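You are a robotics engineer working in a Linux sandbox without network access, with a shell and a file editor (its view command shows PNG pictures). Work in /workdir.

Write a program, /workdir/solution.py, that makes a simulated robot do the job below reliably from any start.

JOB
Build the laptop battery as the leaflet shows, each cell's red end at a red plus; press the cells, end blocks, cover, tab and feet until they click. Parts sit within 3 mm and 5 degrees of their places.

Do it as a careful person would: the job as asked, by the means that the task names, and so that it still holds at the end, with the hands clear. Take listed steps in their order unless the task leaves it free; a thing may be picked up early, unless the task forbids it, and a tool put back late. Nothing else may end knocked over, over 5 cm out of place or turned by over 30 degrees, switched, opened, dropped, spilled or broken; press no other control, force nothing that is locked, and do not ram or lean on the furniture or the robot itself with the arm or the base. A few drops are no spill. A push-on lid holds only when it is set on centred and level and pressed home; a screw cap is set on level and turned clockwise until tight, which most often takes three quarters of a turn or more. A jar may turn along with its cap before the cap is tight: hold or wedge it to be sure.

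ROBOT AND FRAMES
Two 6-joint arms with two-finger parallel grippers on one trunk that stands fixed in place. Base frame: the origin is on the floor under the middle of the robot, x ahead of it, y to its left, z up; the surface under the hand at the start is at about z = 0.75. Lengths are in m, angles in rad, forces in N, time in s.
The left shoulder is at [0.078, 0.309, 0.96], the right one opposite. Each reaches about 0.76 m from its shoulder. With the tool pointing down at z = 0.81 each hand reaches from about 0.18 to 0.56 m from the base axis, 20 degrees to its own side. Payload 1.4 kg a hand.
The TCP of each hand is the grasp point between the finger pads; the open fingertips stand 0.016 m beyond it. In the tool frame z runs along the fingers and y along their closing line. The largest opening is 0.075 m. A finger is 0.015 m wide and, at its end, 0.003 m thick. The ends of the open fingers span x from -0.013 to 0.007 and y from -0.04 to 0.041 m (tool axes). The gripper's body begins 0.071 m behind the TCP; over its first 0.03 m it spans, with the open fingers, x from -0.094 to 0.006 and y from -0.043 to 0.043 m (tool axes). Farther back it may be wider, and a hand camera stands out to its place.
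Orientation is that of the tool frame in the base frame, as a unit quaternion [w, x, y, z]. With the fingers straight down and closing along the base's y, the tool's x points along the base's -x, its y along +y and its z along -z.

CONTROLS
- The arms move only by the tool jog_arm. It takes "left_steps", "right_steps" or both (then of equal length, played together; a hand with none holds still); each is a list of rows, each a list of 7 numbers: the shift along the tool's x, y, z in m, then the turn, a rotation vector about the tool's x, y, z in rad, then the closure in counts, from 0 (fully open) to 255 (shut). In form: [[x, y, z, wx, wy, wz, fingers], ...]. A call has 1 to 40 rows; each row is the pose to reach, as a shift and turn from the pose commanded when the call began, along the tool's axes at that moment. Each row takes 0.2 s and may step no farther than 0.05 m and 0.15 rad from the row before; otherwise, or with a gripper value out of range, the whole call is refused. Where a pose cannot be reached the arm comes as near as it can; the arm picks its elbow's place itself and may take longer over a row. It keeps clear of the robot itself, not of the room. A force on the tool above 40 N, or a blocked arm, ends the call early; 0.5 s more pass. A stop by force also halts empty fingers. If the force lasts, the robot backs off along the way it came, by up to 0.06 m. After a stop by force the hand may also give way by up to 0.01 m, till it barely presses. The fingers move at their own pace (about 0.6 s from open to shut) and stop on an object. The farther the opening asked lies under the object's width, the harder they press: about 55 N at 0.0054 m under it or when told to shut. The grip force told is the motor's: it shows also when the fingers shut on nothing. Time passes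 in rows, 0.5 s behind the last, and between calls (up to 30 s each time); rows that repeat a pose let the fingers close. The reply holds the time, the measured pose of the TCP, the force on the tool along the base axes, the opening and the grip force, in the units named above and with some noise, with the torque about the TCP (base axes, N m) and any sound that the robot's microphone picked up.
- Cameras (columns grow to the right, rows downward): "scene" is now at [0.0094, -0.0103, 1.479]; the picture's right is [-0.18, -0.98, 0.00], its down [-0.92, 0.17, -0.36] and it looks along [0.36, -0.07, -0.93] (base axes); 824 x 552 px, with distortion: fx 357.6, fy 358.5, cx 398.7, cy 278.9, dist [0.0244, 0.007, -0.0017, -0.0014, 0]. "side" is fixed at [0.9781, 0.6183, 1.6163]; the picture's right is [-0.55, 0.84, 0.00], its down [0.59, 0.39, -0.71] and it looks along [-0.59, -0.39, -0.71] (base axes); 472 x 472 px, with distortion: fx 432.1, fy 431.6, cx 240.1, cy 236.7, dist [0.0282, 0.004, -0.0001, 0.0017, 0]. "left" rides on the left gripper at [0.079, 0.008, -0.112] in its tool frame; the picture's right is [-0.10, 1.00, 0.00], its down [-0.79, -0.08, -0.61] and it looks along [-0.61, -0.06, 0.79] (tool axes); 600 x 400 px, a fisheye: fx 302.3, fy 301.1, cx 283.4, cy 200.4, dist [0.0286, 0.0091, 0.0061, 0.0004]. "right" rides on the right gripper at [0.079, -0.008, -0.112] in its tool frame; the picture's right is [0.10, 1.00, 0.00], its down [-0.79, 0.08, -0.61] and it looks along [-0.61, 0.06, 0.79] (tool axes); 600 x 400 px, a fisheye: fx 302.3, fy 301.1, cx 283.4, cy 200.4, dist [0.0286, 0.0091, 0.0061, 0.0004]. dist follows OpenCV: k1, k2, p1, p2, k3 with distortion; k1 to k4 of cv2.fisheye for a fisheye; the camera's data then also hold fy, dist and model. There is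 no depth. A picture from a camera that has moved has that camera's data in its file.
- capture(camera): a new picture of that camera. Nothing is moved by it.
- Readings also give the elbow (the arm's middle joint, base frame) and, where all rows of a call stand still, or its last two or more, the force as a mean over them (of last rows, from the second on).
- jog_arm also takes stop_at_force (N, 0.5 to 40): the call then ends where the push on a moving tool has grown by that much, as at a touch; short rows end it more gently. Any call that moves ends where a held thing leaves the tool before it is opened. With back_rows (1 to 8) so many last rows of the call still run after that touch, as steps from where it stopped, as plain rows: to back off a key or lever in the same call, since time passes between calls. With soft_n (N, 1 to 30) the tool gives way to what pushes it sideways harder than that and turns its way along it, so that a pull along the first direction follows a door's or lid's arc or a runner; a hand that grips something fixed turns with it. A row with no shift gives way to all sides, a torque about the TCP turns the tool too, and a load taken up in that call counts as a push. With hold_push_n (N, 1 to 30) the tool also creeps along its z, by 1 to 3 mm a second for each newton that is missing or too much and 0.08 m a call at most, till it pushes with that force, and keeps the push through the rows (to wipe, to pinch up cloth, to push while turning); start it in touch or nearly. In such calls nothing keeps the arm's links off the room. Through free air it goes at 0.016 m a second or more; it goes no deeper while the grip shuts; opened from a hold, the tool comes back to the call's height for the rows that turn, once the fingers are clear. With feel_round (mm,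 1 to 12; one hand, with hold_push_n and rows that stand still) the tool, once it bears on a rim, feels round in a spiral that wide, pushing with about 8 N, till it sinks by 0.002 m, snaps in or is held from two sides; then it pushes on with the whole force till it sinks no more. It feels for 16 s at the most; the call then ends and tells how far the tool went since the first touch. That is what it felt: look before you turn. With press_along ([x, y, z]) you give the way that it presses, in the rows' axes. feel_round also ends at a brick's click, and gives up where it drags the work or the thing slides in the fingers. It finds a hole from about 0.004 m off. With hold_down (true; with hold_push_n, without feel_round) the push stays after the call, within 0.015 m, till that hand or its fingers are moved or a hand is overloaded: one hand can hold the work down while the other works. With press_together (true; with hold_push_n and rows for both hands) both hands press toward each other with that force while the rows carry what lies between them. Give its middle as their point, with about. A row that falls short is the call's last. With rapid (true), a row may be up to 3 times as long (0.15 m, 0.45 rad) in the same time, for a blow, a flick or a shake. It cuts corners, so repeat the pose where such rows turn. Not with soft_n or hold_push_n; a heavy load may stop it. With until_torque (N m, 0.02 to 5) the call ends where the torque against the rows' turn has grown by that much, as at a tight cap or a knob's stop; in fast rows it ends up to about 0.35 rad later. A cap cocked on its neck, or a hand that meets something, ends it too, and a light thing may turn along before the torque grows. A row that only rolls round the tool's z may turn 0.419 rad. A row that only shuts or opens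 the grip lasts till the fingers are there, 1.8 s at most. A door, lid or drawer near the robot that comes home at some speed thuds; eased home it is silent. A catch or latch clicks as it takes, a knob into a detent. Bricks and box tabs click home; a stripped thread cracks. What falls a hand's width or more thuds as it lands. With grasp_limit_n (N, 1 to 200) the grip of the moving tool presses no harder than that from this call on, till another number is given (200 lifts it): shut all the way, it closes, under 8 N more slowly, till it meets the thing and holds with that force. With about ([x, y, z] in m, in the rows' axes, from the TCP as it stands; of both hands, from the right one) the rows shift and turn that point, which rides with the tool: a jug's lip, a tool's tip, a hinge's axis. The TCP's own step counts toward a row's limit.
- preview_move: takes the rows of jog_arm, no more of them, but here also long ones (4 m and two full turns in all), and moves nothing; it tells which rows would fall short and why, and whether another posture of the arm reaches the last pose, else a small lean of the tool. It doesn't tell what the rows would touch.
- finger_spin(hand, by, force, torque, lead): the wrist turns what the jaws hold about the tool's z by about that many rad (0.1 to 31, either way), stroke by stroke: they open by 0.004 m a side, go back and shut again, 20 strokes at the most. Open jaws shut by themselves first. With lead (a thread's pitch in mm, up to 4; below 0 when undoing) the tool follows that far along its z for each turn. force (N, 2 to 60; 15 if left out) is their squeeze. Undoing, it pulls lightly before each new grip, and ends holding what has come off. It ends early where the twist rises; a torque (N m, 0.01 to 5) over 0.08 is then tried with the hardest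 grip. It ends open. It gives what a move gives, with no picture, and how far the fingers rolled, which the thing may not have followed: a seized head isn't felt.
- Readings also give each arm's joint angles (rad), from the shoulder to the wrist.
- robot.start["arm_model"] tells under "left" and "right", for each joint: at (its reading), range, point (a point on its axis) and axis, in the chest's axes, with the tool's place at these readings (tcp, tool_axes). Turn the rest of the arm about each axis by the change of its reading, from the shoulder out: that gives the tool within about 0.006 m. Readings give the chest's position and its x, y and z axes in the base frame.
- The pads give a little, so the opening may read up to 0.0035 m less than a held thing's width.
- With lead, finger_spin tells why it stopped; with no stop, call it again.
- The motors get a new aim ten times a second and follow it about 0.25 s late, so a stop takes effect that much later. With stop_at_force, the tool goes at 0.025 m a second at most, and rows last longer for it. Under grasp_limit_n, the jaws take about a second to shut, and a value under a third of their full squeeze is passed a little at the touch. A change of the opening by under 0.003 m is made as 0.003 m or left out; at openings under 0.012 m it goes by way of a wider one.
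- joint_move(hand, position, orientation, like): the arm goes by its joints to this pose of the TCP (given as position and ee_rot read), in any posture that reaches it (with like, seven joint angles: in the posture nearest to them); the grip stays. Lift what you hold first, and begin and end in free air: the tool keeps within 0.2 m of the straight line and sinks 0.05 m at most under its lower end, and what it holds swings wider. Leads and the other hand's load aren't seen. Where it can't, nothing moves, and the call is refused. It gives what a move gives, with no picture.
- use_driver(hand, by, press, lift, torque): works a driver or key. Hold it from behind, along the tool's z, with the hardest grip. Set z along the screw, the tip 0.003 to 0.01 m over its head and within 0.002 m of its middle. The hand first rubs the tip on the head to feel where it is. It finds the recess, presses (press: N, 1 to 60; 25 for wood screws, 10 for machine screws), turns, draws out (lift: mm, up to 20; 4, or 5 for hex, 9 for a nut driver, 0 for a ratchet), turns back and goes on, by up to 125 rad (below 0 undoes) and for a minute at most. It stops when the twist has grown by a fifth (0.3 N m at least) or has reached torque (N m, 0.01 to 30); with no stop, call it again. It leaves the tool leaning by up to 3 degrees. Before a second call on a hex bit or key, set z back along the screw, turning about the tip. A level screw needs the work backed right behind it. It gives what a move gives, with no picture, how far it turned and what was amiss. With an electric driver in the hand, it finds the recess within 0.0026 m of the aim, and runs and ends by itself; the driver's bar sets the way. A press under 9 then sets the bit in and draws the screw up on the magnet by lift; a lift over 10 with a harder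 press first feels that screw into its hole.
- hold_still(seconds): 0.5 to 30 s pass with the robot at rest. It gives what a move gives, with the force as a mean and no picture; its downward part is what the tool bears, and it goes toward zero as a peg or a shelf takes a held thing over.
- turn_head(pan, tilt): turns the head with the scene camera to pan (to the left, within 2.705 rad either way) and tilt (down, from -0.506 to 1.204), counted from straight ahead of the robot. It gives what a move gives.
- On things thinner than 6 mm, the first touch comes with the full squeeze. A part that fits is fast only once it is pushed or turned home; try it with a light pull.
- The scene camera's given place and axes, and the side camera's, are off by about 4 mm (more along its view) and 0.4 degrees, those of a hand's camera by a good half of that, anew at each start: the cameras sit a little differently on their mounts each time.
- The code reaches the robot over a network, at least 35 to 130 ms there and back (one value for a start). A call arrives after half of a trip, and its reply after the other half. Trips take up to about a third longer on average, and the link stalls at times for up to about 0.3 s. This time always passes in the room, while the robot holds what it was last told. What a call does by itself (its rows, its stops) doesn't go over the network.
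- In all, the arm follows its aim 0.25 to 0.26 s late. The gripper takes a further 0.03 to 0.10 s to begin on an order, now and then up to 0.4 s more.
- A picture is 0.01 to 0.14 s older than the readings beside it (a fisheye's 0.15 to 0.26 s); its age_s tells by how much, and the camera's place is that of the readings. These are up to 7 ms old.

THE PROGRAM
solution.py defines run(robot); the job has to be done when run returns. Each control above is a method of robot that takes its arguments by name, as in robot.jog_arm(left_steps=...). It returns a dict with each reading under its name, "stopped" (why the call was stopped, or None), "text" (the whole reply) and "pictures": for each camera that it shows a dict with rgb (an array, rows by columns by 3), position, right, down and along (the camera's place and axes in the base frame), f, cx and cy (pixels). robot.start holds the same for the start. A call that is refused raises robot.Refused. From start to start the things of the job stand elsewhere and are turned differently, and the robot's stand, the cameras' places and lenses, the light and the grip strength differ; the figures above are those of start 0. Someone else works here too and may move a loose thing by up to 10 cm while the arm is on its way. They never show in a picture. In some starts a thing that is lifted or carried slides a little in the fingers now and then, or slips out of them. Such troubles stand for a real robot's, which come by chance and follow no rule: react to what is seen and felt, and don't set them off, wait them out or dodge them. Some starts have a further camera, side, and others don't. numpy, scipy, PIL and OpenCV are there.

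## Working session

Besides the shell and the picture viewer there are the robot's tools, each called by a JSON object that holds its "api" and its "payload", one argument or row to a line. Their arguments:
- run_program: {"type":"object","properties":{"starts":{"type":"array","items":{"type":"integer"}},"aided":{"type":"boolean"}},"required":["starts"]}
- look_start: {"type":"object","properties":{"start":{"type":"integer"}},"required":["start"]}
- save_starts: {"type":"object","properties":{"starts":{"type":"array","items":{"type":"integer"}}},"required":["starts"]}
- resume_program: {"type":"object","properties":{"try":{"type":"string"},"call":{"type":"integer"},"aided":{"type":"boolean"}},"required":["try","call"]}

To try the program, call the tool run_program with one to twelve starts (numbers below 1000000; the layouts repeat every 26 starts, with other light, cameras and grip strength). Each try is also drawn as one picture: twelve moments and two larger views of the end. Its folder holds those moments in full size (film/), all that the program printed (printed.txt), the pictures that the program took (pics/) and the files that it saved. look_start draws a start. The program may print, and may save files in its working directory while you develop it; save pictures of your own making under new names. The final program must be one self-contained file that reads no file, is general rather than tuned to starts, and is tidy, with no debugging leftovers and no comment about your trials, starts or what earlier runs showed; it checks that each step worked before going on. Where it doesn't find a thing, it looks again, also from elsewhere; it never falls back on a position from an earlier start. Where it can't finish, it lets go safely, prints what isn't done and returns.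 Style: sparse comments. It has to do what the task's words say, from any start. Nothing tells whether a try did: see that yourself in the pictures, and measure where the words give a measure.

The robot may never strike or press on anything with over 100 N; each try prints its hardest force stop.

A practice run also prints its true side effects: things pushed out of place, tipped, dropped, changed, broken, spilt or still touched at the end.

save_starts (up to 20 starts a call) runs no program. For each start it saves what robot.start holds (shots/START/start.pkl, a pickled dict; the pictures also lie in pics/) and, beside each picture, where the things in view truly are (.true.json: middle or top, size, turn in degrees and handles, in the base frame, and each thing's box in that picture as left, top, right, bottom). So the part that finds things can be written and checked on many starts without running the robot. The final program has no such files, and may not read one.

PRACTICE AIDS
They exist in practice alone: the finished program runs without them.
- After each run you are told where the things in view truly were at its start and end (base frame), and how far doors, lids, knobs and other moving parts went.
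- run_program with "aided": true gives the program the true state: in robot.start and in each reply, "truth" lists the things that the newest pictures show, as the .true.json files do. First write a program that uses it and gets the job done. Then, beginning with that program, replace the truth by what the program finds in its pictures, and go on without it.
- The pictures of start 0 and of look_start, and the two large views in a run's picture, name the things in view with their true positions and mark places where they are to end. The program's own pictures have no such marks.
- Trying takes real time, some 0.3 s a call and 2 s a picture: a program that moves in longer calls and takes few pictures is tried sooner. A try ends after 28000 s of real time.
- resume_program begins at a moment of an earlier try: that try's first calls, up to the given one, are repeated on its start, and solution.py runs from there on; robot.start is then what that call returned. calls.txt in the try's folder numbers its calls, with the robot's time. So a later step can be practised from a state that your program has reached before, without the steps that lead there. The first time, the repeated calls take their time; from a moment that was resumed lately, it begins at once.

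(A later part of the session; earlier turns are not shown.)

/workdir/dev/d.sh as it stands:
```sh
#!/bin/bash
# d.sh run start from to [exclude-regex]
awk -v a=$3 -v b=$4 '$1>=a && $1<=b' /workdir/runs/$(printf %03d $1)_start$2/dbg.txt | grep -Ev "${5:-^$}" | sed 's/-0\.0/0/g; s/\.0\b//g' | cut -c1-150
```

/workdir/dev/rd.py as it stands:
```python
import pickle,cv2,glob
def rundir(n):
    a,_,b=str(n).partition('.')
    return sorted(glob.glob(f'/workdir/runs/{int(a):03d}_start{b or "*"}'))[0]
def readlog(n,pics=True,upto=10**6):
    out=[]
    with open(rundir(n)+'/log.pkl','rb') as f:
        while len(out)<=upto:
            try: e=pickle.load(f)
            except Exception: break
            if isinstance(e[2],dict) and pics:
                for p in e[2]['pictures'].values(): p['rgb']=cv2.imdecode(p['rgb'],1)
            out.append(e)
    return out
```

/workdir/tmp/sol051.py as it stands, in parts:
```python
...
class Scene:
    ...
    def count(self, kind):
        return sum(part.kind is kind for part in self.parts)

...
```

{"api": "run_program", "payload": {
  "starts": [182,184,187,190,191,192,193,194,195,196,197,198],
  "aided": true
}}

```text
start 182: the program ran to its end; ended at 891 s after 481 calls; force stops 0; side effects: none; picture: runs/051_start182/film.png
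truly, at the start (base frame, m): red protection board middle [0.422, -0.228, 0.769], turned -153.0 degrees; yellow thermal cutout middle [0.471, -0.338, 0.754], turned 88.0 degrees; green round cell middle [0.431, 0.255, 0.769], turned -104.0 degrees; green round cell middle [0.408, 0.162, 0.769], turned 76.0 degrees; green round cell middle [0.488, 0.241, 0.769], turned 76.0 degrees; green round cell middle [0.464, 0.148, 0.769], turned -104.0 degrees; green round cell middle [0.544, 0.227, 0.769], turned -104.0 degrees; green round cell middle [0.52, 0.134, 0.769], turned -104.0 degrees; blue contact block middle [0.337, -0.332, 0.767], turned 153.0 degrees; white charge gauge middle [0.326, -0.382, 0.757], turned -95.0 degrees; black battery cover middle [0.314, -0.025, 0.768], turned -103.0 degrees; orange release tab middle [0.241, -0.318, 0.763], turned 23.0 degrees; grey battery foot middle [0.523, -0.031, 0.765], turned -21.0 degrees; grey battery foot middle [0.297, -0.249, 0.765], turned -88.0 degrees; battery mat board middle [0.42, -0.029, 0.758], turned -104.0 degrees; grey battery shell middle [0.459, -0.038, 0.768], turned -104.0 degrees
truly, at the end (base frame, m): red protection board middle [0.466, -0.009, 0.772], turned -104.0 degrees; yellow thermal cutout middle [0.442, -0.104, 0.772], turned 77.0 degrees; green round cell middle [0.458, -0.109, 0.772], turned -105.0 degrees; green round cell middle [0.425, -0.1, 0.772], turned -104.0 degrees; green round cell middle [0.442, -0.033, 0.772], turned -104.0 degrees; green round cell middle [0.492, 0.025, 0.772], turned -103.0 degrees; green round cell middle [0.459, 0.033, 0.772], turned -104.0 degrees; green round cell middle [0.475, -0.042, 0.772], turned -105.0 degrees; blue contact block middle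 [0.43, -0.15, 0.773], turned -104.0 degrees; white charge gauge middle [0.487, 0.074, 0.773], turned 75.0 degrees; black battery cover middle [0.459, -0.038, 0.779], turned -104.0 degrees; orange release tab middle [0.471, -0.041, 0.79], turned 74.0 degrees; grey battery foot middle [0.438, -0.117, 0.79], turned -105.0 degrees; grey battery foot middle [0.479, 0.042, 0.79], turned -104.0 degrees; copper heat sink middle [0.563, -0.305, 0.766], turned -106.0 degrees; fan wheel middle [0.546, -0.354, 0.766], turned to -0.0 degrees (shut 0.0, open 360.0)
truly, parts that move: fan wheel turns from 0 (shut) to 360 (open) degrees: -0 at the start, -0 to -0 on the way, -0 at the end; f five key slides from 0 (shut) to 2 (open) mm: -0 at the start, -0 to -0 on the way, -0 at the end; f four key slides from 0 (shut) to 2 (open) mm: -0 at the start, -0 to -0 on the way, -0 at the end; louder button slides from 0 (shut) to 1 (open) mm: -0 at the start, -0 to -0 on the way, -0 at the end; quieter button slides from 0 (shut) to 1 (open) mm: -0 at the start, -0 to -0 on the way, -0 at the end; f one key slides from 0 (shut) to 2 (open) mm: -0 at the start, -0 to -0 on the way, -0 at the end; f two key slides from 0 (shut) to 2 (open) mm: -0 at the start, -0 to -0 on the way, -0 at the end; front right heat sink screw turns from 0 (shut) to 2320 (open) degrees: 0 at the start, 0 to 0 on the way, 0 at the end
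Trouble: the left foot is not seated
The battery is built.
calls 481 sim s 890 MB 174 real s 1149 cpu s 93

start 184: the program ran to its end; ended at 838 s after 456 calls; force stops 1, the hardest at 40 N; side effects: none; picture: runs/051_start184/film.png
truly, at the start (base frame, m): red protection board middle [0.461, -0.287, 0.766], turned 68.0 degrees; yellow thermal cutout middle [0.428, -0.191, 0.769], turned 147.0 degrees; green round cell middle [0.328, 0.338, 0.769], turned -89.0 degrees; green round cell middle [0.33, 0.242, 0.769], turned 91.0 degrees; green round cell middle [0.386, 0.339, 0.769], turned 91.0 degrees; green round cell middle [0.369, 0.245, 0.769], turned -83.0 degrees; green round cell middle [0.444, 0.341, 0.769], turned -89.0 degrees; green round cell middle [0.446, 0.245, 0.769], turned -89.0 degrees; blue contact block middle [0.512, -0.178, 0.764], turned 142.0 degrees; white charge gauge middle [0.345, -0.285, 0.76], turned 63.0 degrees; black battery cover middle [0.335, 0.06, 0.768], turned -89.0 degrees; orange release tab middle [0.266, 0.067, 0.757], turned 116.0 degrees; grey battery foot middle [0.306, -0.119, 0.765], turned -5.0 degrees; grey battery foot middle [0.377, -0.21, 0.765], turned -139.0 degrees; battery mat board middle [0.393, 0.061, 0.758], turned -89.0 degrees; grey battery shell middle [0.433, 0.062, 0.768], turned -89.0 degrees
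truly, at the end (base frame, m): red protection board middle [0.432, 0.092, 0.772], turned 91.0 degrees; green round cell middle [0.452, -0.007, 0.772], turned -89.0 degrees; green round cell middle [0.417, -0.007, 0.772], turned -88.0 degrees; green round cell middle [0.415, 0.062, 0.772], turned -89.0 degrees; green round cell middle [0.448, 0.131, 0.772], turned -89.0 degrees; green round cell middle [0.414, 0.131, 0.772], turned -89.0 degrees; green round cell middle [0.45, 0.062, 0.772], turned -89.0 degrees; blue contact block middle [0.436, -0.053, 0.773], turned 90.0 degrees; white charge gauge middle [0.43, 0.177, 0.773], turned -89.0 degrees; black battery cover middle [0.433, 0.062, 0.779], turned -89.0 degrees; orange release tab middle [0.446, 0.062, 0.79], turned -87.0 degrees; grey battery foot middle [0.431, 0.144, 0.79], turned 91.0 degrees; grey battery foot middle [0.434, -0.02, 0.79], turned -89.0 degrees; battery leaflet middle [0.418, 0.647, 0.883], turned -69.0 degrees; top key middle [0.543, 0.423, 0.774], slid to -0.0 (shut 0.0, open 0.002); pgup key middle [0.543, 0.406, 0.774], slid to -0.0 (shut 0.0, open 0.002)
truly, parts that move: top key slides from 0 (shut) to 2 (open) mm: -0 at the start, -0 to -0 on the way, -0 at the end; num key slides from 0 (shut) to 2 (open) mm: -0 at the start, -0 to -0 on the way, -0 at the end; scr key slides from 0 (shut) to 2 (open) mm: -0 at the start, -0 to -0 on the way, -0 at the end; f five key slides from 0 (shut) to 2 (open) mm: -0 at the start, -0 to -0 on the way, -0 at the end; f four key slides from 0 (shut) to 2 (open) mm: -0 at the start, -0 to -0 on the way, -0 at the end; louder button slides from 0 (shut) to 1 (open) mm: -0 at the start, -0 to -0 on the way, -0 at the end; quieter button slides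 from 0 (shut) to 1 (open) mm: -0 at the start, -0 to -0 on the way, -0 at the end; fan wheel turns from 0 (shut) to 360 (open) degrees: -0 at the start, -0 to -0 on the way, -0 at the end
The battery is built.
calls 456 sim s 838 MB 193 real s 1054 cpu s 89

start 187: the program ran to its end; ended at 810 s after 439 calls; force stops 0; side effects: none; picture: runs/051_start187/film.png
truly, at the start (base frame, m): red protection board middle [0.478, -0.289, 0.769], turned -88.0 degrees; yellow thermal cutout middle [0.284, -0.038, 0.754], turned 44.0 degrees; green round cell middle [0.349, 0.224, 0.769], turned -90.0 degrees; green round cell middle [0.349, 0.128, 0.769], turned 90.0 degrees; green round cell middle [0.407, 0.224, 0.769], turned 90.0 degrees; green round cell middle [0.407, 0.128, 0.769], turned -90.0 degrees; green round cell middle [0.465, 0.224, 0.769], turned -90.0 degrees; green round cell middle [0.465, 0.128, 0.769], turned -90.0 degrees; blue contact block middle [0.301, -0.382, 0.765], turned 163.0 degrees; white charge gauge middle [0.405, -0.394, 0.757], turned -80.0 degrees; black battery cover middle [0.349, -0.054, 0.768], turned -90.0 degrees; orange release tab middle [0.336, -0.262, 0.765], turned -91.0 degrees; grey battery foot middle [0.502, -0.413, 0.755], turned 66.0 degrees; grey battery foot middle [0.289, -0.201, 0.755], turned 178.0 degrees; battery mat board middle [0.407, -0.054, 0.758], turned -90.0 degrees; grey battery shell middle [0.447, -0.054, 0.768], turned -90.0 degrees
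truly, at the end (base frame, m): red protection board middle [0.447, -0.023, 0.772], turned -90.0 degrees; yellow thermal cutout middle [0.446, -0.122, 0.772], turned -90.0 degrees; green round cell middle [0.464, -0.054, 0.772], turned -90.0 degrees; green round cell middle [0.429, -0.123, 0.772], turned -90.0 degrees; green round cell middle [0.429, -0.054, 0.772], turned -89.0 degrees; green round cell middle [0.464, 0.015, 0.772], turned -89.0 degrees; green round cell middle [0.429, 0.015, 0.772], turned -90.0 degrees; green round cell middle [0.464, -0.123, 0.772], turned -91.0 degrees; blue contact block middle [0.446, -0.169, 0.773], turned -90.0 degrees; white charge gauge middle [0.446, 0.062, 0.773], turned 90.0 degrees; black battery cover middle [0.446, -0.054, 0.779], turned -90.0 degrees; orange release tab middle [0.459, -0.054, 0.79], turned -89.0 degrees; grey battery foot middle [0.446, 0.028, 0.79], turned 91.0 degrees; grey battery foot middle [0.446, -0.136, 0.79], turned -91.0 degrees; battery leaflet middle [0.447, 0.532, 0.883], turned -70.0 degrees; top key middle [0.567, 0.304, 0.774], slid to -0.0 (shut 0.0, open 0.002)
truly, parts that move: ins key slides from 0 (shut) to 2 (open) mm: -0 at the start, -0 to -0 on the way, -0 at the end; top key slides from 0 (shut) to 2 (open) mm: -0 at the start, -0 to -0 on the way, -0 at the end; pgup key slides from 0 (shut) to 2 (open) mm: -0 at the start, -0 to -0 on the way, -0 at the end; power button slides from 0 (shut) to 1 (open) mm: -0 at the start, -0 to -0 on the way, -0 at the end; f five key slides from 0 (shut) to 2 (open) mm: -0 at the start, -0 to -0 on the way, -0 at the end; louder button slides from 0 (shut) to 1 (open) mm: -0 at the start, -0 to -0 on the way, -0 at the end; quieter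 button slides from 0 (shut) to 1 (open) mm: -0 at the start, -0 to -0 on the way, -0 at the end; fan wheel turns from 0 (shut) to 360 (open) degrees: -0 at the start, -0 to -0 on the way, -0 at the end
The battery is built.
calls 439 sim s 810 MB 176 real s 1043 cpu s 85

start 190: the program ran to its end; ended at 894 s after 474 calls; force stops 0; side effects: none; picture: runs/051_start190/film.png
truly, at the start (base frame, m): red protection board middle [0.556, -0.22, 0.769], turned -114.0 degrees; yellow thermal cutout middle [0.369, -0.302, 0.759], turned 151.0 degrees; green round cell middle [0.404, 0.321, 0.769], turned 105.0 degrees; green round cell middle [0.436, 0.227, 0.769], turned 86.0 degrees; green round cell middle [0.5, 0.319, 0.769], turned 86.0 degrees; green round cell middle [0.493, 0.223, 0.769], turned -94.0 degrees; green round cell middle [0.615, 0.317, 0.759], turned 84.0 degrees; green round cell middle [0.551, 0.219, 0.769], turned -94.0 degrees; blue contact block middle [0.363, -0.259, 0.767], turned 170.0 degrees; white charge gauge middle [0.487, -0.337, 0.757], turned 37.0 degrees; black battery cover middle [0.423, 0.046, 0.768], turned -94.0 degrees; orange release tab middle [0.345, 0.034, 0.755], turned 92.0 degrees; grey battery foot middle [0.351, -0.18, 0.762], turned 70.0 degrees; grey battery foot middle [0.478, -0.184, 0.765], turned 109.0 degrees; battery mat board middle [0.481, 0.042, 0.758], turned -94.0 degrees; battery leaflet middle [0.56, 0.623, 0.883], turned -74.0 degrees
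truly, at the end (base frame, m): red protection board middle [0.522, 0.069, 0.772], turned -94.0 degrees; yellow thermal cutout middle [0.516, -0.029, 0.772], turned 86.0 degrees; green round cell middle [0.503, 0.04, 0.772], turned -94.0 degrees; green round cell middle [0.508, 0.109, 0.772], turned -94.0 degrees; green round cell middle [0.533, -0.031, 0.772], turned -93.0 degrees; green round cell middle [0.499, -0.029, 0.772], turned -94.0 degrees; blue contact block middle [0.513, -0.076, 0.773], turned 86.0 degrees; white charge gauge middle [0.528, 0.154, 0.773], turned -94.0 degrees; black battery cover middle [0.52, 0.039, 0.779], turned -94.0 degrees; orange release tab middle [0.533, 0.038, 0.79], turned 86.0 degrees; grey battery foot middle [0.526, 0.121, 0.79], turned 87.0 degrees; grey battery foot middle [0.515, -0.043, 0.79], turned 84.0 degrees; battery leaflet middle [0.56, 0.623, 0.883], turned -74.0 degrees
truly, parts that move: top key slides from 0 (shut) to 2 (open) mm: -0 at the start, -0 to -0 on the way, -0 at the end; power button slides from 0 (shut) to 1 (open) mm: -0 at the start, -0 to -0 on the way, -0 at the end; f five key slides from 0 (shut) to 2 (open) mm: -0 at the start, -0 to -0 on the way, -0 at the end; louder button slides from 0 (shut) to 1 (open) mm: -0 at the start, -0 to -0 on the way, -0 at the end; quieter button slides from 0 (shut) to 1 (open) mm: -0 at the start, -0 to -0 on the way, -0 at the end; fan wheel turns from 0 (shut) to 360 (open) degrees: -0 at the start, -0 to -0 on the way, -0 at the end; f two key slides from 0 (shut) to 2 (open) mm: -0 at the start, -0 to -0 on the way, -0 at the end; f one key slides from 0 (shut) to 2 (open) mm: -0 at the start, -0 to -0 on the way, -0 at the end
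Trouble: the left arm stopped short: stopped in row 4 (left hand): the held thing left the tool; the commanded pose is now the measured one
The battery is built.
calls 474 sim s 894 MB 177 real s 1101 cpu s 89

start 191: the program ran to its end; ended at 1002 s after 537 calls; force stops 0; side effects: none; picture: runs/051_start191/film.png
truly, at the start (base frame, m): red protection board middle [0.377, -0.221, 0.759], turned -84.0 degrees; yellow thermal cutout middle [0.476, -0.419, 0.754], turned 168.0 degrees; green round cell middle [0.45, 0.195, 0.769], turned -90.0 degrees; green round cell middle [0.449, 0.099, 0.769], turned 90.0 degrees; green round cell middle [0.508, 0.194, 0.769], turned 90.0 degrees; green round cell middle [0.507, 0.098, 0.769], turned -90.0 degrees; green round cell middle [0.566, 0.194, 0.769], turned -90.0 degrees; green round cell middle [0.583, 0.152, 0.769], turned 4.0 degrees; blue contact block middle [0.496, -0.318, 0.767], turned -12.0 degrees; white charge gauge middle [0.499, -0.465, 0.757], turned -88.0 degrees; black battery cover middle [0.448, -0.083, 0.768], turned -90.0 degrees; orange release tab middle [0.393, -0.363, 0.762], turned 135.0 degrees; grey battery foot middle [0.624, -0.359, 0.755], turned 3.0 degrees; grey battery foot middle [0.617, -0.177, 0.762], turned -99.0 degrees; battery leaflet middle [0.55, 0.501, 0.883], turned -70.0 degrees; top key middle [0.668, 0.273, 0.774], slid to -0.0 (shut 0.0, open 0.002)
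truly, at the end (base frame, m): red protection board middle [0.546, -0.054, 0.772], turned 90.0 degrees; yellow thermal cutout middle [0.545, -0.151, 0.772], turned -91.0 degrees; green round cell middle [0.563, -0.084, 0.772], turned -92.0 degrees; green round cell middle [0.562, -0.153, 0.772], turned -92.0 degrees; green round cell middle [0.528, -0.152, 0.772], turned -92.0 degrees; green round cell middle [0.563, -0.015, 0.772], turned -91.0 degrees; green round cell middle [0.528, -0.083, 0.772], turned -91.0 degrees; green round cell middle [0.529, -0.014, 0.772], turned -90.0 degrees; blue contact block middle [0.545, -0.199, 0.773], turned -90.0 degrees; white charge gauge middle [0.547, 0.032, 0.773], turned -91.0 degrees; black battery cover middle [0.546, -0.084, 0.779], turned -91.0 degrees; orange release tab middle [0.559, -0.084, 0.79], turned 89.0 degrees; grey battery foot middle [0.546, -0.002, 0.79], turned 88.0 degrees; grey battery foot middle [0.545, -0.166, 0.79], turned -90.0 degrees; battery leaflet middle [0.55, 0.501, 0.883], turned -70.0 degrees
truly, parts that move: top key slides from 0 (shut) to 2 (open) mm: -0 at the start, -0 to -0 on the way, -0 at the end; f five key slides from 0 (shut) to 2 (open) mm: -0 at the start, -0 to -0 on the way, -0 at the end; f four key slides from 0 (shut) to 2 (open) mm: -0 at the start, -0 to -0 on the way, -0 at the end; louder button slides from 0 (shut) to 1 (open) mm: -0 at the start, -0 to -0 on the way, -0 at the end; quieter button slides from 0 (shut) to 1 (open) mm: -0 at the start, -0 to -0 on the way, -0 at the end; fan wheel turns from 0 (shut) to 360 (open) degrees: -0 at the start, -0 to -0 on the way, -0 at the end; f one key slides from 0 (shut) to 2 (open) mm: -0 at the start, -0 to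 -0 on the way, -0 at the end; f two key slides from 0 (shut) to 2 (open) mm: -0 at the start, -0 to -0 on the way, -0 at the end
Trouble: the left foot does not go in
The battery is built.
calls 537 sim s 1002 MB 187 real s 1270 cpu s 107

start 192: the program ran to its end; ended at 758 s after 419 calls; force stops 0; side effects: none; picture: runs/051_start192/film.png
truly, at the start (base frame, m): red protection board middle [0.358, -0.353, 0.759], turned -30.0 degrees; yellow thermal cutout middle [0.308, -0.054, 0.759], turned 115.0 degrees; green round cell middle [0.36, 0.277, 0.769], turned -87.0 degrees; green round cell middle [0.366, 0.182, 0.769], turned 93.0 degrees; green round cell middle [0.418, 0.28, 0.769], turned 93.0 degrees; green round cell middle [0.423, 0.184, 0.769], turned -87.0 degrees; green round cell middle [0.504, 0.301, 0.77], turned -130.0 degrees; green round cell middle [0.481, 0.187, 0.769], turned -87.0 degrees; blue contact block middle [0.464, -0.348, 0.757], turned -108.0 degrees; white charge gauge middle [0.487, -0.25, 0.767], turned 135.0 degrees; black battery cover middle [0.374, 0.0, 0.768], turned -87.0 degrees; orange release tab middle [0.304, 0.008, 0.755], turned 105.0 degrees; grey battery foot middle [0.563, -0.139, 0.755], turned 103.0 degrees; grey battery foot middle [0.49, -0.161, 0.765], turned -72.0 degrees; battery mat board middle [0.432, 0.003, 0.758], turned -87.0 degrees; grey battery shell middle [0.472, 0.005, 0.768], turned -87.0 degrees
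truly, at the end (base frame, m): red protection board middle [0.47, 0.035, 0.772], turned 93.0 degrees; yellow thermal cutout middle [0.475, -0.063, 0.772], turned 93.0 degrees; green round cell middle [0.489, 0.006, 0.772], turned -88.0 degrees; green round cell middle [0.458, -0.065, 0.772], turned -88.0 degrees; green round cell middle [0.454, 0.004, 0.772], turned -86.0 degrees; green round cell middle [0.486, 0.075, 0.772], turned -87.0 degrees; green round cell middle [0.451, 0.073, 0.772], turned -88.0 degrees; green round cell middle [0.492, -0.063, 0.772], turned -88.0 degrees; blue contact block middle [0.478, -0.11, 0.773], turned -88.0 degrees; white charge gauge middle [0.466, 0.121, 0.773], turned -87.0 degrees; black battery cover middle [0.472, 0.005, 0.779], turned -87.0 degrees; orange release tab middle [0.485, 0.006, 0.79], turned 94.0 degrees; grey battery foot middle [0.476, -0.077, 0.79], turned 93.0 degrees; grey battery foot middle [0.468, 0.087, 0.79], turned -89.0 degrees; battery leaflet middle [0.443, 0.589, 0.883], turned -67.0 degrees; top key middle [0.574, 0.368, 0.774], slid to -0.0 (shut 0.0, open 0.002)
truly, parts that move: top key slides from 0 (shut) to 2 (open) mm: -0 at the start, -0 to -0 on the way, -0 at the end; prt key slides from 0 (shut) to 2 (open) mm: -0 at the start, -0 to -0 on the way, -0 at the end; f five key slides from 0 (shut) to 2 (open) mm: -0 at the start, -0 to -0 on the way, -0 at the end; f four key slides from 0 (shut) to 2 (open) mm: -0 at the start, -0 to -0 on the way, -0 at the end; louder button slides from 0 (shut) to 1 (open) mm: -0 at the start, -0 to -0 on the way, -0 at the end; quieter button slides from 0 (shut) to 1 (open) mm: -0 at the start, -0 to -0 on the way, -0 at the end; ins key slides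 from 0 (shut) to 2 (open) mm: -0 at the start, -0 to -0 on the way, -0 at the end; fan wheel turns from 0 (shut) to 360 (open) degrees: -0 at the start, -0 to -0 on the way, -0 at the end
The battery is built.
calls 419 sim s 758 MB 172 real s 979 cpu s 75

start 193: the program ran to its end; ended at 1015 s after 533 calls; force stops 0; side effects: none; picture: runs/051_start193/film.png
truly, at the start (base frame, m): red protection board middle [0.515, -0.38, 0.759], turned -37.0 degrees; yellow thermal cutout middle [0.385, -0.248, 0.759], turned -41.0 degrees; green round cell middle [0.463, 0.278, 0.769], turned -91.0 degrees; green round cell middle [0.461, 0.182, 0.769], turned 89.0 degrees; green round cell middle [0.521, 0.277, 0.769], turned 89.0 degrees; green round cell middle [0.519, 0.181, 0.769], turned -91.0 degrees; green round cell middle [0.616, 0.273, 0.769], turned -75.0 degrees; green round cell middle [0.577, 0.18, 0.769], turned -91.0 degrees; blue contact block middle [0.616, -0.058, 0.767], turned -165.0 degrees; white charge gauge middle [0.495, -0.263, 0.767], turned 25.0 degrees; black battery cover middle [0.458, 0.0, 0.768], turned -91.0 degrees; orange release tab middle [0.412, -0.372, 0.755], turned -21.0 degrees; grey battery foot middle [0.379, -0.315, 0.755], turned 164.0 degrees; grey battery foot middle [0.384, -0.155, 0.755], turned 130.0 degrees; battery mat board middle [0.516, -0.001, 0.758], turned -91.0 degrees; battery leaflet middle [0.571, 0.595, 0.883], turned -73.0 degrees
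truly, at the end (base frame, m): red protection board middle [0.557, 0.027, 0.772], turned 89.0 degrees; yellow thermal cutout middle [0.555, -0.071, 0.772], turned -91.0 degrees; green round cell middle [0.572, -0.072, 0.772], turned -92.0 degrees; green round cell middle [0.539, -0.002, 0.772], turned -91.0 degrees; green round cell middle [0.54, 0.067, 0.772], turned -91.0 degrees; green round cell middle [0.574, 0.066, 0.772], turned -91.0 degrees; green round cell middle [0.573, -0.003, 0.772], turned -91.0 degrees; green round cell middle [0.537, -0.071, 0.772], turned -91.0 degrees; blue contact block middle [0.554, -0.118, 0.773], turned -90.0 degrees; white charge gauge middle [0.558, 0.113, 0.773], turned 88.0 degrees; black battery cover middle [0.556, -0.003, 0.779], turned -91.0 degrees; orange release tab middle [0.569, -0.003, 0.79], turned -91.0 degrees; grey battery foot middle [0.554, -0.084, 0.79], turned 89.0 degrees; grey battery foot middle [0.558, 0.079, 0.79], turned 90.0 degrees; battery leaflet middle [0.571, 0.595, 0.883], turned -73.0 degrees
truly, parts that move: power button slides from 0 (shut) to 1 (open) mm: -0 at the start, -0 to -0 on the way, -0 at the end; f five key slides from 0 (shut) to 2 (open) mm: -0 at the start, -0 to -0 on the way, -0 at the end; louder button slides from 0 (shut) to 1 (open) mm: -0 at the start, -0 to -0 on the way, -0 at the end; quieter button slides from 0 (shut) to 1 (open) mm: -0 at the start, -0 to -0 on the way, -0 at the end; fan wheel turns from 0 (shut) to 360 (open) degrees: -0 at the start, -0 to -0 on the way, -0 at the end; f two key slides from 0 (shut) to 2 (open) mm: -0 at the start, -0 to -0 on the way, -0 at the end; f three key slides from 0 (shut) to 2 (open) mm: -0 at the start, -0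 to -0 on the way, -0 at the end; f one key slides from 0 (shut) to 2 (open) mm: -0 at the start, -0 to -0 on the way, -0 at the end
Trouble: the left arm stopped short: stopped in row 7 (left hand): the held thing left the tool; the commanded pose is now the measured one
Trouble: the left arm stopped short: stopped in row 20 (left hand): the held thing left the tool; the commanded pose is now the measured one
Trouble: the cell is not under the fingers
The battery is built.
calls 533 sim s 1015 MB 183 real s 1245 cpu s 128

start 194: the program ran to its end; ended at 847 s after 450 calls; force stops 0; side effects: none; picture: runs/051_start194/film.png
truly, at the start (base frame, m): red protection board middle [0.562, -0.261, 0.769], turned 104.0 degrees; yellow thermal cutout middle [0.582, -0.015, 0.759], turned -47.0 degrees; green round cell middle [0.345, 0.31, 0.769], turned -80.0 degrees; green round cell middle [0.332, 0.205, 0.77], turned 13.0 degrees; green round cell middle [0.403, 0.32, 0.769], turned 100.0 degrees; green round cell middle [0.419, 0.225, 0.769], turned -80.0 degrees; green round cell middle [0.481, 0.329, 0.769], turned -70.0 degrees; green round cell middle [0.476, 0.235, 0.769], turned -80.0 degrees; blue contact block middle [0.491, -0.153, 0.767], turned 154.0 degrees; white charge gauge middle [0.41, -0.339, 0.757], turned -170.0 degrees; black battery cover middle [0.387, 0.024, 0.768], turned 113.0 degrees; orange release tab middle [0.362, -0.159, 0.755], turned -150.0 degrees; grey battery foot middle [0.457, -0.345, 0.755], turned 149.0 degrees; grey battery foot middle [0.531, -0.324, 0.755], turned 54.0 degrees; battery mat board middle [0.45, 0.046, 0.758], turned -80.0 degrees; grey battery shell middle [0.489,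 0.052, 0.768], turned -80.0 degrees
truly, at the end (base frame, m): red protection board middle [0.484, 0.083, 0.772], turned -80.0 degrees; yellow thermal cutout middle [0.501, -0.013, 0.772], turned -80.0 degrees; green round cell middle [0.46, 0.118, 0.772], turned -80.0 degrees; green round cell middle [0.472, 0.05, 0.772], turned -80.0 degrees; green round cell middle [0.484, -0.018, 0.772], turned -80.0 degrees; green round cell middle [0.494, 0.124, 0.772], turned -80.0 degrees; green round cell middle [0.518, -0.012, 0.772], turned -79.0 degrees; green round cell middle [0.506, 0.056, 0.772], turned -80.0 degrees; blue contact block middle [0.509, -0.06, 0.773], turned -80.0 degrees; white charge gauge middle [0.469, 0.167, 0.773], turned -82.0 degrees; black battery cover middle [0.489, 0.053, 0.779], turned -80.0 degrees; orange release tab middle [0.502, 0.056, 0.79], turned -80.0 degrees; grey battery foot middle [0.475, 0.134, 0.79], turned 99.0 degrees; grey battery foot middle [0.503, -0.027, 0.79], turned 99.0 degrees; battery leaflet middle [0.39, 0.629, 0.883], turned -60.0 degrees; top key middle [0.546, 0.426, 0.774], slid to -0.0 (shut 0.0, open 0.002)
truly, parts that move: top key slides from 0 (shut) to 2 (open) mm: -0 at the start, -0 to -0 on the way, -0 at the end; scr key slides from 0 (shut) to 2 (open) mm: -0 at the start, -0 to -0 on the way, -0 at the end; prt key slides from 0 (shut) to 2 (open) mm: -0 at the start, -0 to -0 on the way, -0 at the end; f five key slides from 0 (shut) to 2 (open) mm: -0 at the start, -0 to -0 on the way, -0 at the end; f four key slides from 0 (shut) to 2 (open) mm: -0 at the start, -0 to -0 on the way, -0 at the end; louder button slides from 0 (shut) to 1 (open) mm: -0 at the start, -0 to -0 on the way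, -0 at the end; quieter button slides from 0 (shut) to 1 (open) mm: -0 at the start, -0 to -0 on the way, -0 at the end; num key slides from 0 (shut) to 2 (open) mm: -0 at the start, -0 to -0 on the way, -0 at the end
Trouble: the grasp of the cell failed
The battery is built.
calls 450 sim s 847 MB 187 real s 1067 cpu s 90

start 195: the program ran to its end; ended at 820 s after 443 calls; force stops 0; side effects: none; picture: runs/051_start195/film.png
truly, at the start (base frame, m): red protection board middle [0.441, -0.541, 0.759], turned -13.0 degrees; yellow thermal cutout middle [0.291, -0.457, 0.759], turned -31.0 degrees; green round cell middle [0.493, 0.079, 0.769], turned -103.0 degrees; green round cell middle [0.471, -0.014, 0.769], turned 76.0 degrees; green round cell middle [0.518, 0.074, 0.769], turned -91.0 degrees; green round cell middle [0.527, -0.028, 0.769], turned -104.0 degrees; green round cell middle [0.658, 0.121, 0.759], turned 145.0 degrees; green round cell middle [0.583, -0.041, 0.769], turned -104.0 degrees; blue contact block middle [0.423, -0.577, 0.757], turned 122.0 degrees; white charge gauge middle [0.493, -0.519, 0.767], turned -6.0 degrees; black battery cover middle [0.387, -0.265, 0.768], turned 63.0 degrees; orange release tab middle [0.351, -0.468, 0.765], turned 170.0 degrees; grey battery foot middle [0.307, -0.544, 0.755], turned -17.0 degrees; grey battery foot middle [0.57, -0.275, 0.765], turned 3.0 degrees; battery mat board middle [0.484, -0.205, 0.758], turned -104.0 degrees; grey battery shell middle [0.523, -0.214, 0.768], turned -104.0 degrees
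truly, at the end (base frame, m): red protection board middle [0.53, -0.186, 0.772], turned 77.0 degrees; yellow thermal cutout middle [0.506, -0.281, 0.772], turned -104.0 degrees; green round cell middle [0.506, -0.211, 0.772], turned -105.0 degrees; green round cell middle [0.523, -0.286, 0.772], turned -104.0 degrees; green round cell middle [0.522, -0.143, 0.772], turned -103.0 degrees; green round cell middle [0.555, -0.152, 0.772], turned -103.0 degrees; green round cell middle [0.489, -0.278, 0.772], turned -104.0 degrees; green round cell middle [0.539, -0.219, 0.772], turned -104.0 degrees; blue contact block middle [0.495, -0.327, 0.773], turned -104.0 degrees; white charge gauge middle [0.55, -0.102, 0.773], turned 77.0 degrees; black battery cover middle [0.522, -0.215, 0.779], turned -104.0 degrees; orange release tab middle [0.535, -0.218, 0.79], turned -104.0 degrees; grey battery foot middle [0.503, -0.294, 0.79], turned 76.0 degrees; grey battery foot middle [0.542, -0.135, 0.79], turned 77.0 degrees; battery mat board middle [0.484, -0.205, 0.758], turned -104.0 degrees; grey battery shell middle [0.522, -0.215, 0.768], turned -104.0 degrees
truly, parts that move: f six key slides from 0 (shut) to 2 (open) mm: -0 at the start, -0 to -0 on the way, -0 at the end; f seven key slides from 0 (shut) to 2 (open) mm: -0 at the start, -0 to -0 on the way, -0 at the end; f five key slides from 0 (shut) to 2 (open) mm: -0 at the start, -0 to -0 on the way, -0 at the end; louder button slides from 0 (shut) to 1 (open) mm: -0 at the start, -0 to -0 on the way, -0 at the end; quieter button slides from 0 (shut) to 1 (open) mm: -0 at the start, -0 to -0 on the way, -0 at the end; fan wheel turns from 0 (shut) to 360 (open) degrees: -0 at the start, -0 to -0 on the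 way, -0 at the end; f one key slides from 0 (shut) to 2 (open) mm: -0 at the start, -0 to -0 on the way, -0 at the end; f two key slides from 0 (shut) to 2 (open) mm: -0 at the start, -0 to -0 on the way, -0 at the end
The battery is built.
calls 443 sim s 820 MB 180 real s 1061 cpu s 93

start 196: the program ran to its end; ended at 853 s after 463 calls; force stops 0; side effects: none; picture: runs/051_start196/film.png
truly, at the start (base frame, m): red protection board middle [0.297, -0.252, 0.759], turned 84.0 degrees; yellow thermal cutout middle [0.298, -0.091, 0.759], turned -59.0 degrees; green round cell middle [0.323, 0.259, 0.769], turned 60.0 degrees; green round cell middle [0.365, 0.184, 0.769], turned 89.0 degrees; green round cell middle [0.396, 0.279, 0.771], turned 44.0 degrees; green round cell middle [0.423, 0.182, 0.769], turned -91.0 degrees; green round cell middle [0.483, 0.277, 0.769], turned -91.0 degrees; green round cell middle [0.481, 0.181, 0.769], turned -91.0 degrees; blue contact block middle [0.377, -0.342, 0.76], turned -70.0 degrees; white charge gauge middle [0.536, -0.135, 0.76], turned -2.0 degrees; black battery cover middle [0.36, 0.002, 0.768], turned -91.0 degrees; orange release tab middle [0.298, -0.377, 0.755], turned -72.0 degrees; grey battery foot middle [0.445, -0.201, 0.765], turned 154.0 degrees; grey battery foot middle [0.396, -0.178, 0.765], turned -134.0 degrees; battery mat board middle [0.418, 0.001, 0.758], turned -91.0 degrees; grey battery shell middle [0.458, 0.0, 0.768], turned -91.0 degrees
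truly, at the end (base frame, m): red protection board middle [0.459, 0.03, 0.772], turned 89.0 degrees; yellow thermal cutout middle [0.456, -0.068, 0.772], turned -92.0 degrees; green round cell middle [0.443, 0.069, 0.772], turned -91.0 degrees; green round cell middle [0.439, -0.069, 0.772], turned -92.0 degrees; green round cell middle [0.441, 0.0, 0.772], turned -92.0 degrees; green round cell middle [0.477, 0.068, 0.772], turned -91.0 degrees; green round cell middle [0.474, -0.07, 0.772], turned -92.0 degrees; green round cell middle [0.475, -0.001, 0.772], turned -91.0 degrees; blue contact block middle [0.455, -0.116, 0.773], turned 89.0 degrees; white charge gauge middle [0.461, 0.115, 0.773], turned -91.0 degrees; black battery cover middle [0.458, 0.0, 0.779], turned -92.0 degrees; orange release tab middle [0.471, 0.0, 0.79], turned 89.0 degrees; grey battery foot middle [0.46, 0.082, 0.79], turned -91.0 degrees; grey battery foot middle [0.456, -0.082, 0.79], turned -91.0 degrees; battery leaflet middle [0.472, 0.585, 0.883], turned -71.0 degrees; top key middle [0.586, 0.355, 0.774], slid to -0.0 (shut 0.0, open 0.002)
truly, parts that move: top key slides from 0 (shut) to 2 (open) mm: -0 at the start, -0 to -0 on the way, -0 at the end; prt key slides from 0 (shut) to 2 (open) mm: -0 at the start, -0 to -0 on the way, -0 at the end; power button slides from 0 (shut) to 1 (open) mm: -0 at the start, -0 to -0 on the way, -0 at the end; f five key slides from 0 (shut) to 2 (open) mm: -0 at the start, -0 to -0 on the way, -0 at the end; louder button slides from 0 (shut) to 1 (open) mm: -0 at the start, -0 to -0 on the way, -0 at the end; quieter button slides from 0 (shut) to 1 (open) mm: -0 at the start, -0 to -0 on the way, -0 at the end; fan wheel turns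 from 0 (shut) to 360 (open) degrees: -0 at the start, -0 to -0 on the way, -0 at the end; front left heat sink screw turns from 0 (shut) to 2320 (open) degrees: 0 at the start, 0 to 0 on the way, 0 at the end
Trouble: the cover is not seated
The battery is built.
calls 463 sim s 853 MB 187 real s 1099 cpu s 100

start 197: the program ran to its end; ended at 914 s after 505 calls; force stops 0; side effects: none; picture: runs/051_start197/film.png
truly, at the start (base frame, m): red protection board middle [0.584, -0.135, 0.769], turned 100.0 degrees; yellow thermal cutout middle [0.615, 0.061, 0.754], turned -73.0 degrees; green round cell middle [0.368, 0.359, 0.769], turned -77.0 degrees; green round cell middle [0.39, 0.266, 0.769], turned 103.0 degrees; green round cell middle [0.424, 0.373, 0.769], turned 103.0 degrees; green round cell middle [0.446, 0.279, 0.769], turned -77.0 degrees; green round cell middle [0.481, 0.386, 0.769], turned -77.0 degrees; green round cell middle [0.503, 0.292, 0.769], turned -77.0 degrees; blue contact block middle [0.495, -0.189, 0.767], turned -71.0 degrees; white charge gauge middle [0.554, -0.251, 0.757], turned 169.0 degrees; black battery cover middle [0.431, 0.089, 0.768], turned -77.0 degrees; orange release tab middle [0.447, -0.151, 0.765], turned -78.0 degrees; grey battery foot middle [0.457, -0.225, 0.765], turned 103.0 degrees; grey battery foot middle [0.385, -0.026, 0.755], turned -83.0 degrees; battery mat board middle [0.488, 0.102, 0.758], turned -77.0 degrees; grey battery shell middle [0.527, 0.111, 0.768], turned -77.0 degrees
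truly, at the end (base frame, m): red protection board middle [0.52, 0.14, 0.772], turned 103.0 degrees; yellow thermal cutout middle [0.542, 0.045, 0.772], turned -77.0 degrees; green round cell middle [0.559, 0.048, 0.772], turned -77.0 degrees; green round cell middle [0.526, 0.04, 0.772], turned -77.0 degrees; green round cell middle [0.51, 0.107, 0.772], turned -77.0 degrees; green round cell middle [0.528, 0.182, 0.772], turned -77.0 degrees; green round cell middle [0.494, 0.174, 0.772], turned -77.0 degrees; green round cell middle [0.544, 0.115, 0.772], turned -77.0 degrees; blue contact block middle [0.553, -0.002, 0.773], turned -77.0 degrees; white charge gauge middle [0.5, 0.223, 0.773], turned 102.0 degrees; black battery cover middle [0.527, 0.111, 0.779], turned -77.0 degrees; orange release tab middle [0.539, 0.114, 0.79], turned -77.0 degrees; grey battery foot middle [0.545, 0.031, 0.79], turned 101.0 degrees; grey battery foot middle [0.508, 0.191, 0.79], turned -76.0 degrees; battery leaflet middle [0.393, 0.681, 0.883], turned -57.0 degrees; top key middle [0.562, 0.487, 0.774], slid to -0.0 (shut 0.0, open 0.002)
truly, parts that move: top key slides from 0 (shut) to 2 (open) mm: -0 at the start, -0 to -0 on the way, -0 at the end; num key slides from 0 (shut) to 2 (open) mm: -0 at the start, -0 to -0 on the way, -0 at the end; f five key slides from 0 (shut) to 2 (open) mm: -0 at the start, -0 to -0 on the way, -0 at the end; f four key slides from 0 (shut) to 2 (open) mm: -0 at the start, -0 to -0 on the way, -0 at the end; louder button slides from 0 (shut) to 1 (open) mm: -0 at the start, -0 to -0 on the way, -0 at the end; quieter button slides from 0 (shut) to 1 (open) mm: -0 at the start, -0 to -0 on the way, -0 at the end; fan wheel turns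 from 0 (shut) to 360 (open) degrees: -0 at the start, -0 to -0 on the way, -0 at the end; f two key slides from 0 (shut) to 2 (open) mm: -0 at the start, -0 to -0 on the way, -0 at the end
Trouble: the left arm stopped short: stopped in row 8 (left hand): the held thing left the tool; the commanded pose is now the measured one
The battery is built.
calls 505 sim s 914 MB 172 real s 1124 cpu s 99

start 198: the program ran to its end; ended at 906 s after 480 calls; force stops 0; side effects: none; picture: runs/051_start198/film.png
truly, at the start (base frame, m): red protection board middle [0.336, -0.251, 0.769], turned 55.0 degrees; yellow thermal cutout middle [0.446, -0.278, 0.765], turned 131.0 degrees; green round cell middle [0.334, 0.232, 0.769], turned -15.0 degrees; green round cell middle [0.355, 0.142, 0.769], turned 78.0 degrees; green round cell middle [0.398, 0.227, 0.769], turned -86.0 degrees; green round cell middle [0.44, 0.137, 0.769], turned 95.0 degrees; green round cell middle [0.489, 0.213, 0.769], turned -102.0 degrees; green round cell middle [0.505, 0.126, 0.769], turned 106.0 degrees; blue contact block middle [0.449, -0.19, 0.767], turned 143.0 degrees; white charge gauge middle [0.277, -0.237, 0.767], turned -111.0 degrees; black battery cover middle [0.318, -0.036, 0.768], turned -102.0 degrees; orange release tab middle [0.193, -0.388, 0.755], turned -77.0 degrees; grey battery foot middle [0.46, -0.25, 0.758], turned 130.0 degrees; grey battery foot middle [0.258, -0.384, 0.755], turned -107.0 degrees; battery mat board middle [0.375, -0.048, 0.758], turned -102.0 degrees; copper heat sink middle [0.529, -0.318, 0.766], turned -104.0 degrees
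truly, at the end (base frame, m): red protection board middle [0.42, -0.026, 0.772], turned 79.0 degrees; yellow thermal cutout middle [0.401, -0.122, 0.772], turned -102.0 degrees; green round cell middle [0.445, 0.009, 0.772], turned -103.0 degrees; green round cell middle [0.411, 0.016, 0.772], turned -102.0 degrees; green round cell middle [0.431, -0.058, 0.772], turned -101.0 degrees; green round cell middle [0.397, -0.051, 0.772], turned -101.0 degrees; green round cell middle [0.417, -0.126, 0.772], turned -102.0 degrees; green round cell middle [0.383, -0.119, 0.772], turned -102.0 degrees; blue contact block middle [0.391, -0.168, 0.773], turned -102.0 degrees; white charge gauge middle [0.437, 0.058, 0.773], turned -101.0 degrees; black battery cover middle [0.414, -0.055, 0.779], turned -102.0 degrees; orange release tab middle [0.427, -0.057, 0.79], turned -102.0 degrees; grey battery foot middle [0.397, -0.135, 0.79], turned -102.0 degrees; grey battery foot middle [0.431, 0.025, 0.79], turned -102.0 degrees; battery leaflet middle [0.533, 0.517, 0.883], turned -82.0 degrees; copper heat sink middle [0.529, -0.318, 0.766], turned -104.0 degrees
truly, parts that move: f five key slides from 0 (shut) to 2 (open) mm: -0 at the start, -0 to -0 on the way, -0 at the end; f four key slides from 0 (shut) to 2 (open) mm: -0 at the start, -0 to -0 on the way, -0 at the end; louder button slides from 0 (shut) to 1 (open) mm: -0 at the start, -0 to -0 on the way, -0 at the end; quieter button slides from 0 (shut) to 1 (open) mm: -0 at the start, -0 to -0 on the way, -0 at the end; fan wheel turns from 0 (shut) to 360 (open) degrees: -0 at the start, -0 to -0 on the way, -0 at the end; f one key slides from 0 (shut) to 2 (open) mm: -0 at the start, -0 to -0 on the way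, -0 at the end; f two key slides from 0 (shut) to 2 (open) mm: -0 at the start, -0 to -0 on the way, -0 at the end; front left heat sink screw turns from 0 (shut) to 2320 (open) degrees: 0 at the start, 0 to 0 on the way, 0 at the end
The battery is built.
calls 480 sim s 906 MB 174 real s 1133 cpu s 95
```

```bash
cd /workdir && python3 - <<'E'
import sys,glob; sys.path+=['/workdir/dev']
from rd import readlog
for d in sorted(glob.glob('runs/051_*')):
    L=readlog('51.'+d.split('start')[1],False)
    h=' '.join(l for (a,k,r) in L if isinstance(r,dict) for l in r.get('text','').splitlines() if l.startswith('heard'))
    print(d[-3:],h.count('snap'),h.count('pop'),h.count('thud'),end=' | ')
E
echo; for s in 196 182 191; do n=$(grep TROUBLE runs/051_start$s/dbg.txt | head -1 | cut -d' ' -f1); echo == $s; dev/d.sh 51 $s $((n-36)) $((n+12)) "look [lr]|shell|landed|hold|refine|found|head|tips|width|measure"; done
```

```text
182 12 0 0 | 184 12 0 0 | 187 12 0 0 | 190 12 0 0 | 191 12 0 0 | 192 12 0 0 | 193 12 0 0 | 194 12 0 0 | 195 12 0 0 | 196 12 0 0 | 197 12 0 0 | 198 12 0 0 | 
== 196
351 read [0.2 0.9 -1 0.3 -0.1 0] 
352 eased in [1 1] [0 1 -1.3 -0.9 -0.1 -0.1] [] [67.9 0.3 13.6 -0.9 -0.1 0] TRUE [68.3 0.2 14] y0 t3
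357 in seat 0.69 0.69 [-0.3 0.3 -0.4 -0.2 0.4 0] [67.8 -0.3 11.6 -0.2 0.3 0.1] TRUE [68.3 -0.8 12] y0 t0
357 ===== cover 
359 plan right 0.13 True take [2.9 -98 20.8 -179.8 15.9 0] leave [2.4 -0.7 33.1 -180 16 0.1] 
372 read [-0.5 0.4 0.4 -0.4 0.6 -0.3] 
373 eased in [1 1] [-0.9 0.5 0.6 -0.4 -0.5 -0.4] [] [-0.9 -0.1 19.4 -0.4 -0.5 -0.3] TRUE [-0.7 0 21] y-1 t0
378 in seat 0.62 0.61 [-2.1 0.5 1.1 0.3 0 -0.2] [-2 0 18.4 0.4 0 -0.2] TRUE [-0.7 0 20] y-1 t0
378 TROUBLE the cover is not seated 
382 in seat 0.63 0.63 [-1.3 0.6 0.8 0.1 0 -0.2] [-1.3 0.3 18.1 0.1 0 -0.2] TRUE [-0.7 0 20] y-1 t0
384 touch [0.1 -1.2 0 0 -0.1 -0.2] [-2.8 2.2 41.1 180 12 -51.5] 
385 press 14 [0.2 -0.2 -0.3 -0.2 -0.3 -0.1] ['heard: snap'] 
386 ===== left foot 
388 plan right 0.52 True take [199 -12.2 20 -178.8 31.6 -113.2] leave [-77.5 -0.3 45.4 -180 32 0] 
== 182
348 in seat 0.61 0.62 [-0.2 0.5 1.3 0.2 -0.1 -0.2] [-0.7 0.5 18.6 0.2 -0.1 -0.4] TRUE [0.3 0.3 20] y0 t0
350 touch [0 -0.3 -0.7 0.2 -0.1 -0.2] [-2.9 2.6 41.4 180 10 -43.4] 
351 press 14 [0.5 -0.2 -0.9 0.3 0.1 -0.1] ['heard: snap'] 
352 ===== left foot 
354 plan right 0.36 True take [247.3 -104.8 20.2 179.2 24.8 19.4] leave [-79.3 0.2 45.7 180 24 -0.2] 
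367 read [0.2 0.7 0.1 -0.8 -0.5 -0.5] 
368 eased in [1 1] [0.6 0.1 -0.4 -1 -0.6 -0.6] [] [-82.2 0.3 30.5 1 0.6 179.2] TRUE [-82.2 0.3 31] y-1 t1
373 in seat 0.88 0.81 [-1.2 1.2 2.4 3.4 4.9 1.3] [-84.2 1 31.8 -3.4 -4.9 -178.6] TRUE [-83.6 2 33] y0 t12
375 touch [0.1 -2.8 -2 -0.3 -0.3 0.2] [-83.8 0.8 53.9 180 22 -37.3] 
376 press 14 [-2.2 1.1 0.7 0.6 -0.1 0.2] [] 
377 press 20 [-2.3 2.9 0.5 0.2 0.6 -0.1] [] 
378 press 26 [-2.5 1.9 0.6 0.2 0.2 -0.1] [] 
379 press 31 [-2.8 1.5 0.7 0.6 -0.1 -0.3] [] 
380 TROUBLE the left foot is not seated 
384 in seat 0.77 0.77 [-0.5 0.8 3.2 12.1 4 -5.7] [-83.4 0.6 32.6 -11.9 -4.5 174.7] TRUE [-84.9 2.7 32] y2 t11
388 plan right 0.35 True take [-80.7 3.5 44 -179.2 31.5 2.9] leave [-79.4 -0.1 45.7 180 24 -0.1] 
== 191
372 in seat 0.68 0.68 [-0.6 0.1 1.6 0 -0.1 -0.1] [-0.5 0.4 19 0 -0.1 -0.1] TRUE [0 1 20] y0 t0
374 touch [-0.7 -1.6 -1.7 -0.3 -0.1 0.4] [-0.6 0.5 42.2 180 20 -65.5] 
375 press 14 [0.2 0.5 -0.8 0.1 -0.2 0] ['heard: snap'] 
376 ===== left foot 
378 plan right 1.40 True take [274.3 72.9 9.1 179.6 42.4 -85.6] leave [-75.5 0.3 44.4 180 44 0] 
391 read [-0.8 4.8 1.6 0 1 0] 
392 eased in [1 1] [0.6 4.7 1.8 -0.4 1.2 -0.1] [] [-81.7 5 32.8 0.4 -1.2 179.9] TRUE [-84 6 33] y179 t2
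397 read [-3.4 2.3 1.8 0.4 0.5 0.3] 
398 eased in [-1 -1] [-2.1 0.7 1.7 0.2 0.4 0.2] [] [-84.6 1.2 32.8 -0.2 -0.4 -179.8] TRUE [-88 4 34] y-180 t1
403 read [-1.9 -0.3 0.8 -0.1 0.4 0.3] 
404 eased in [-1 1] [-1.3 0.9 2 -0.2 0.4 0.2] [] [-83.7 1.3 33.1 0.2 -0.4 -179.8] TRUE [-86 1 33] y-180 t1
407 TROUBLE the left foot does not go in 
411 set down [0.7 -2.7 -0.3 -0.6 -0.2 -0.1] 
```

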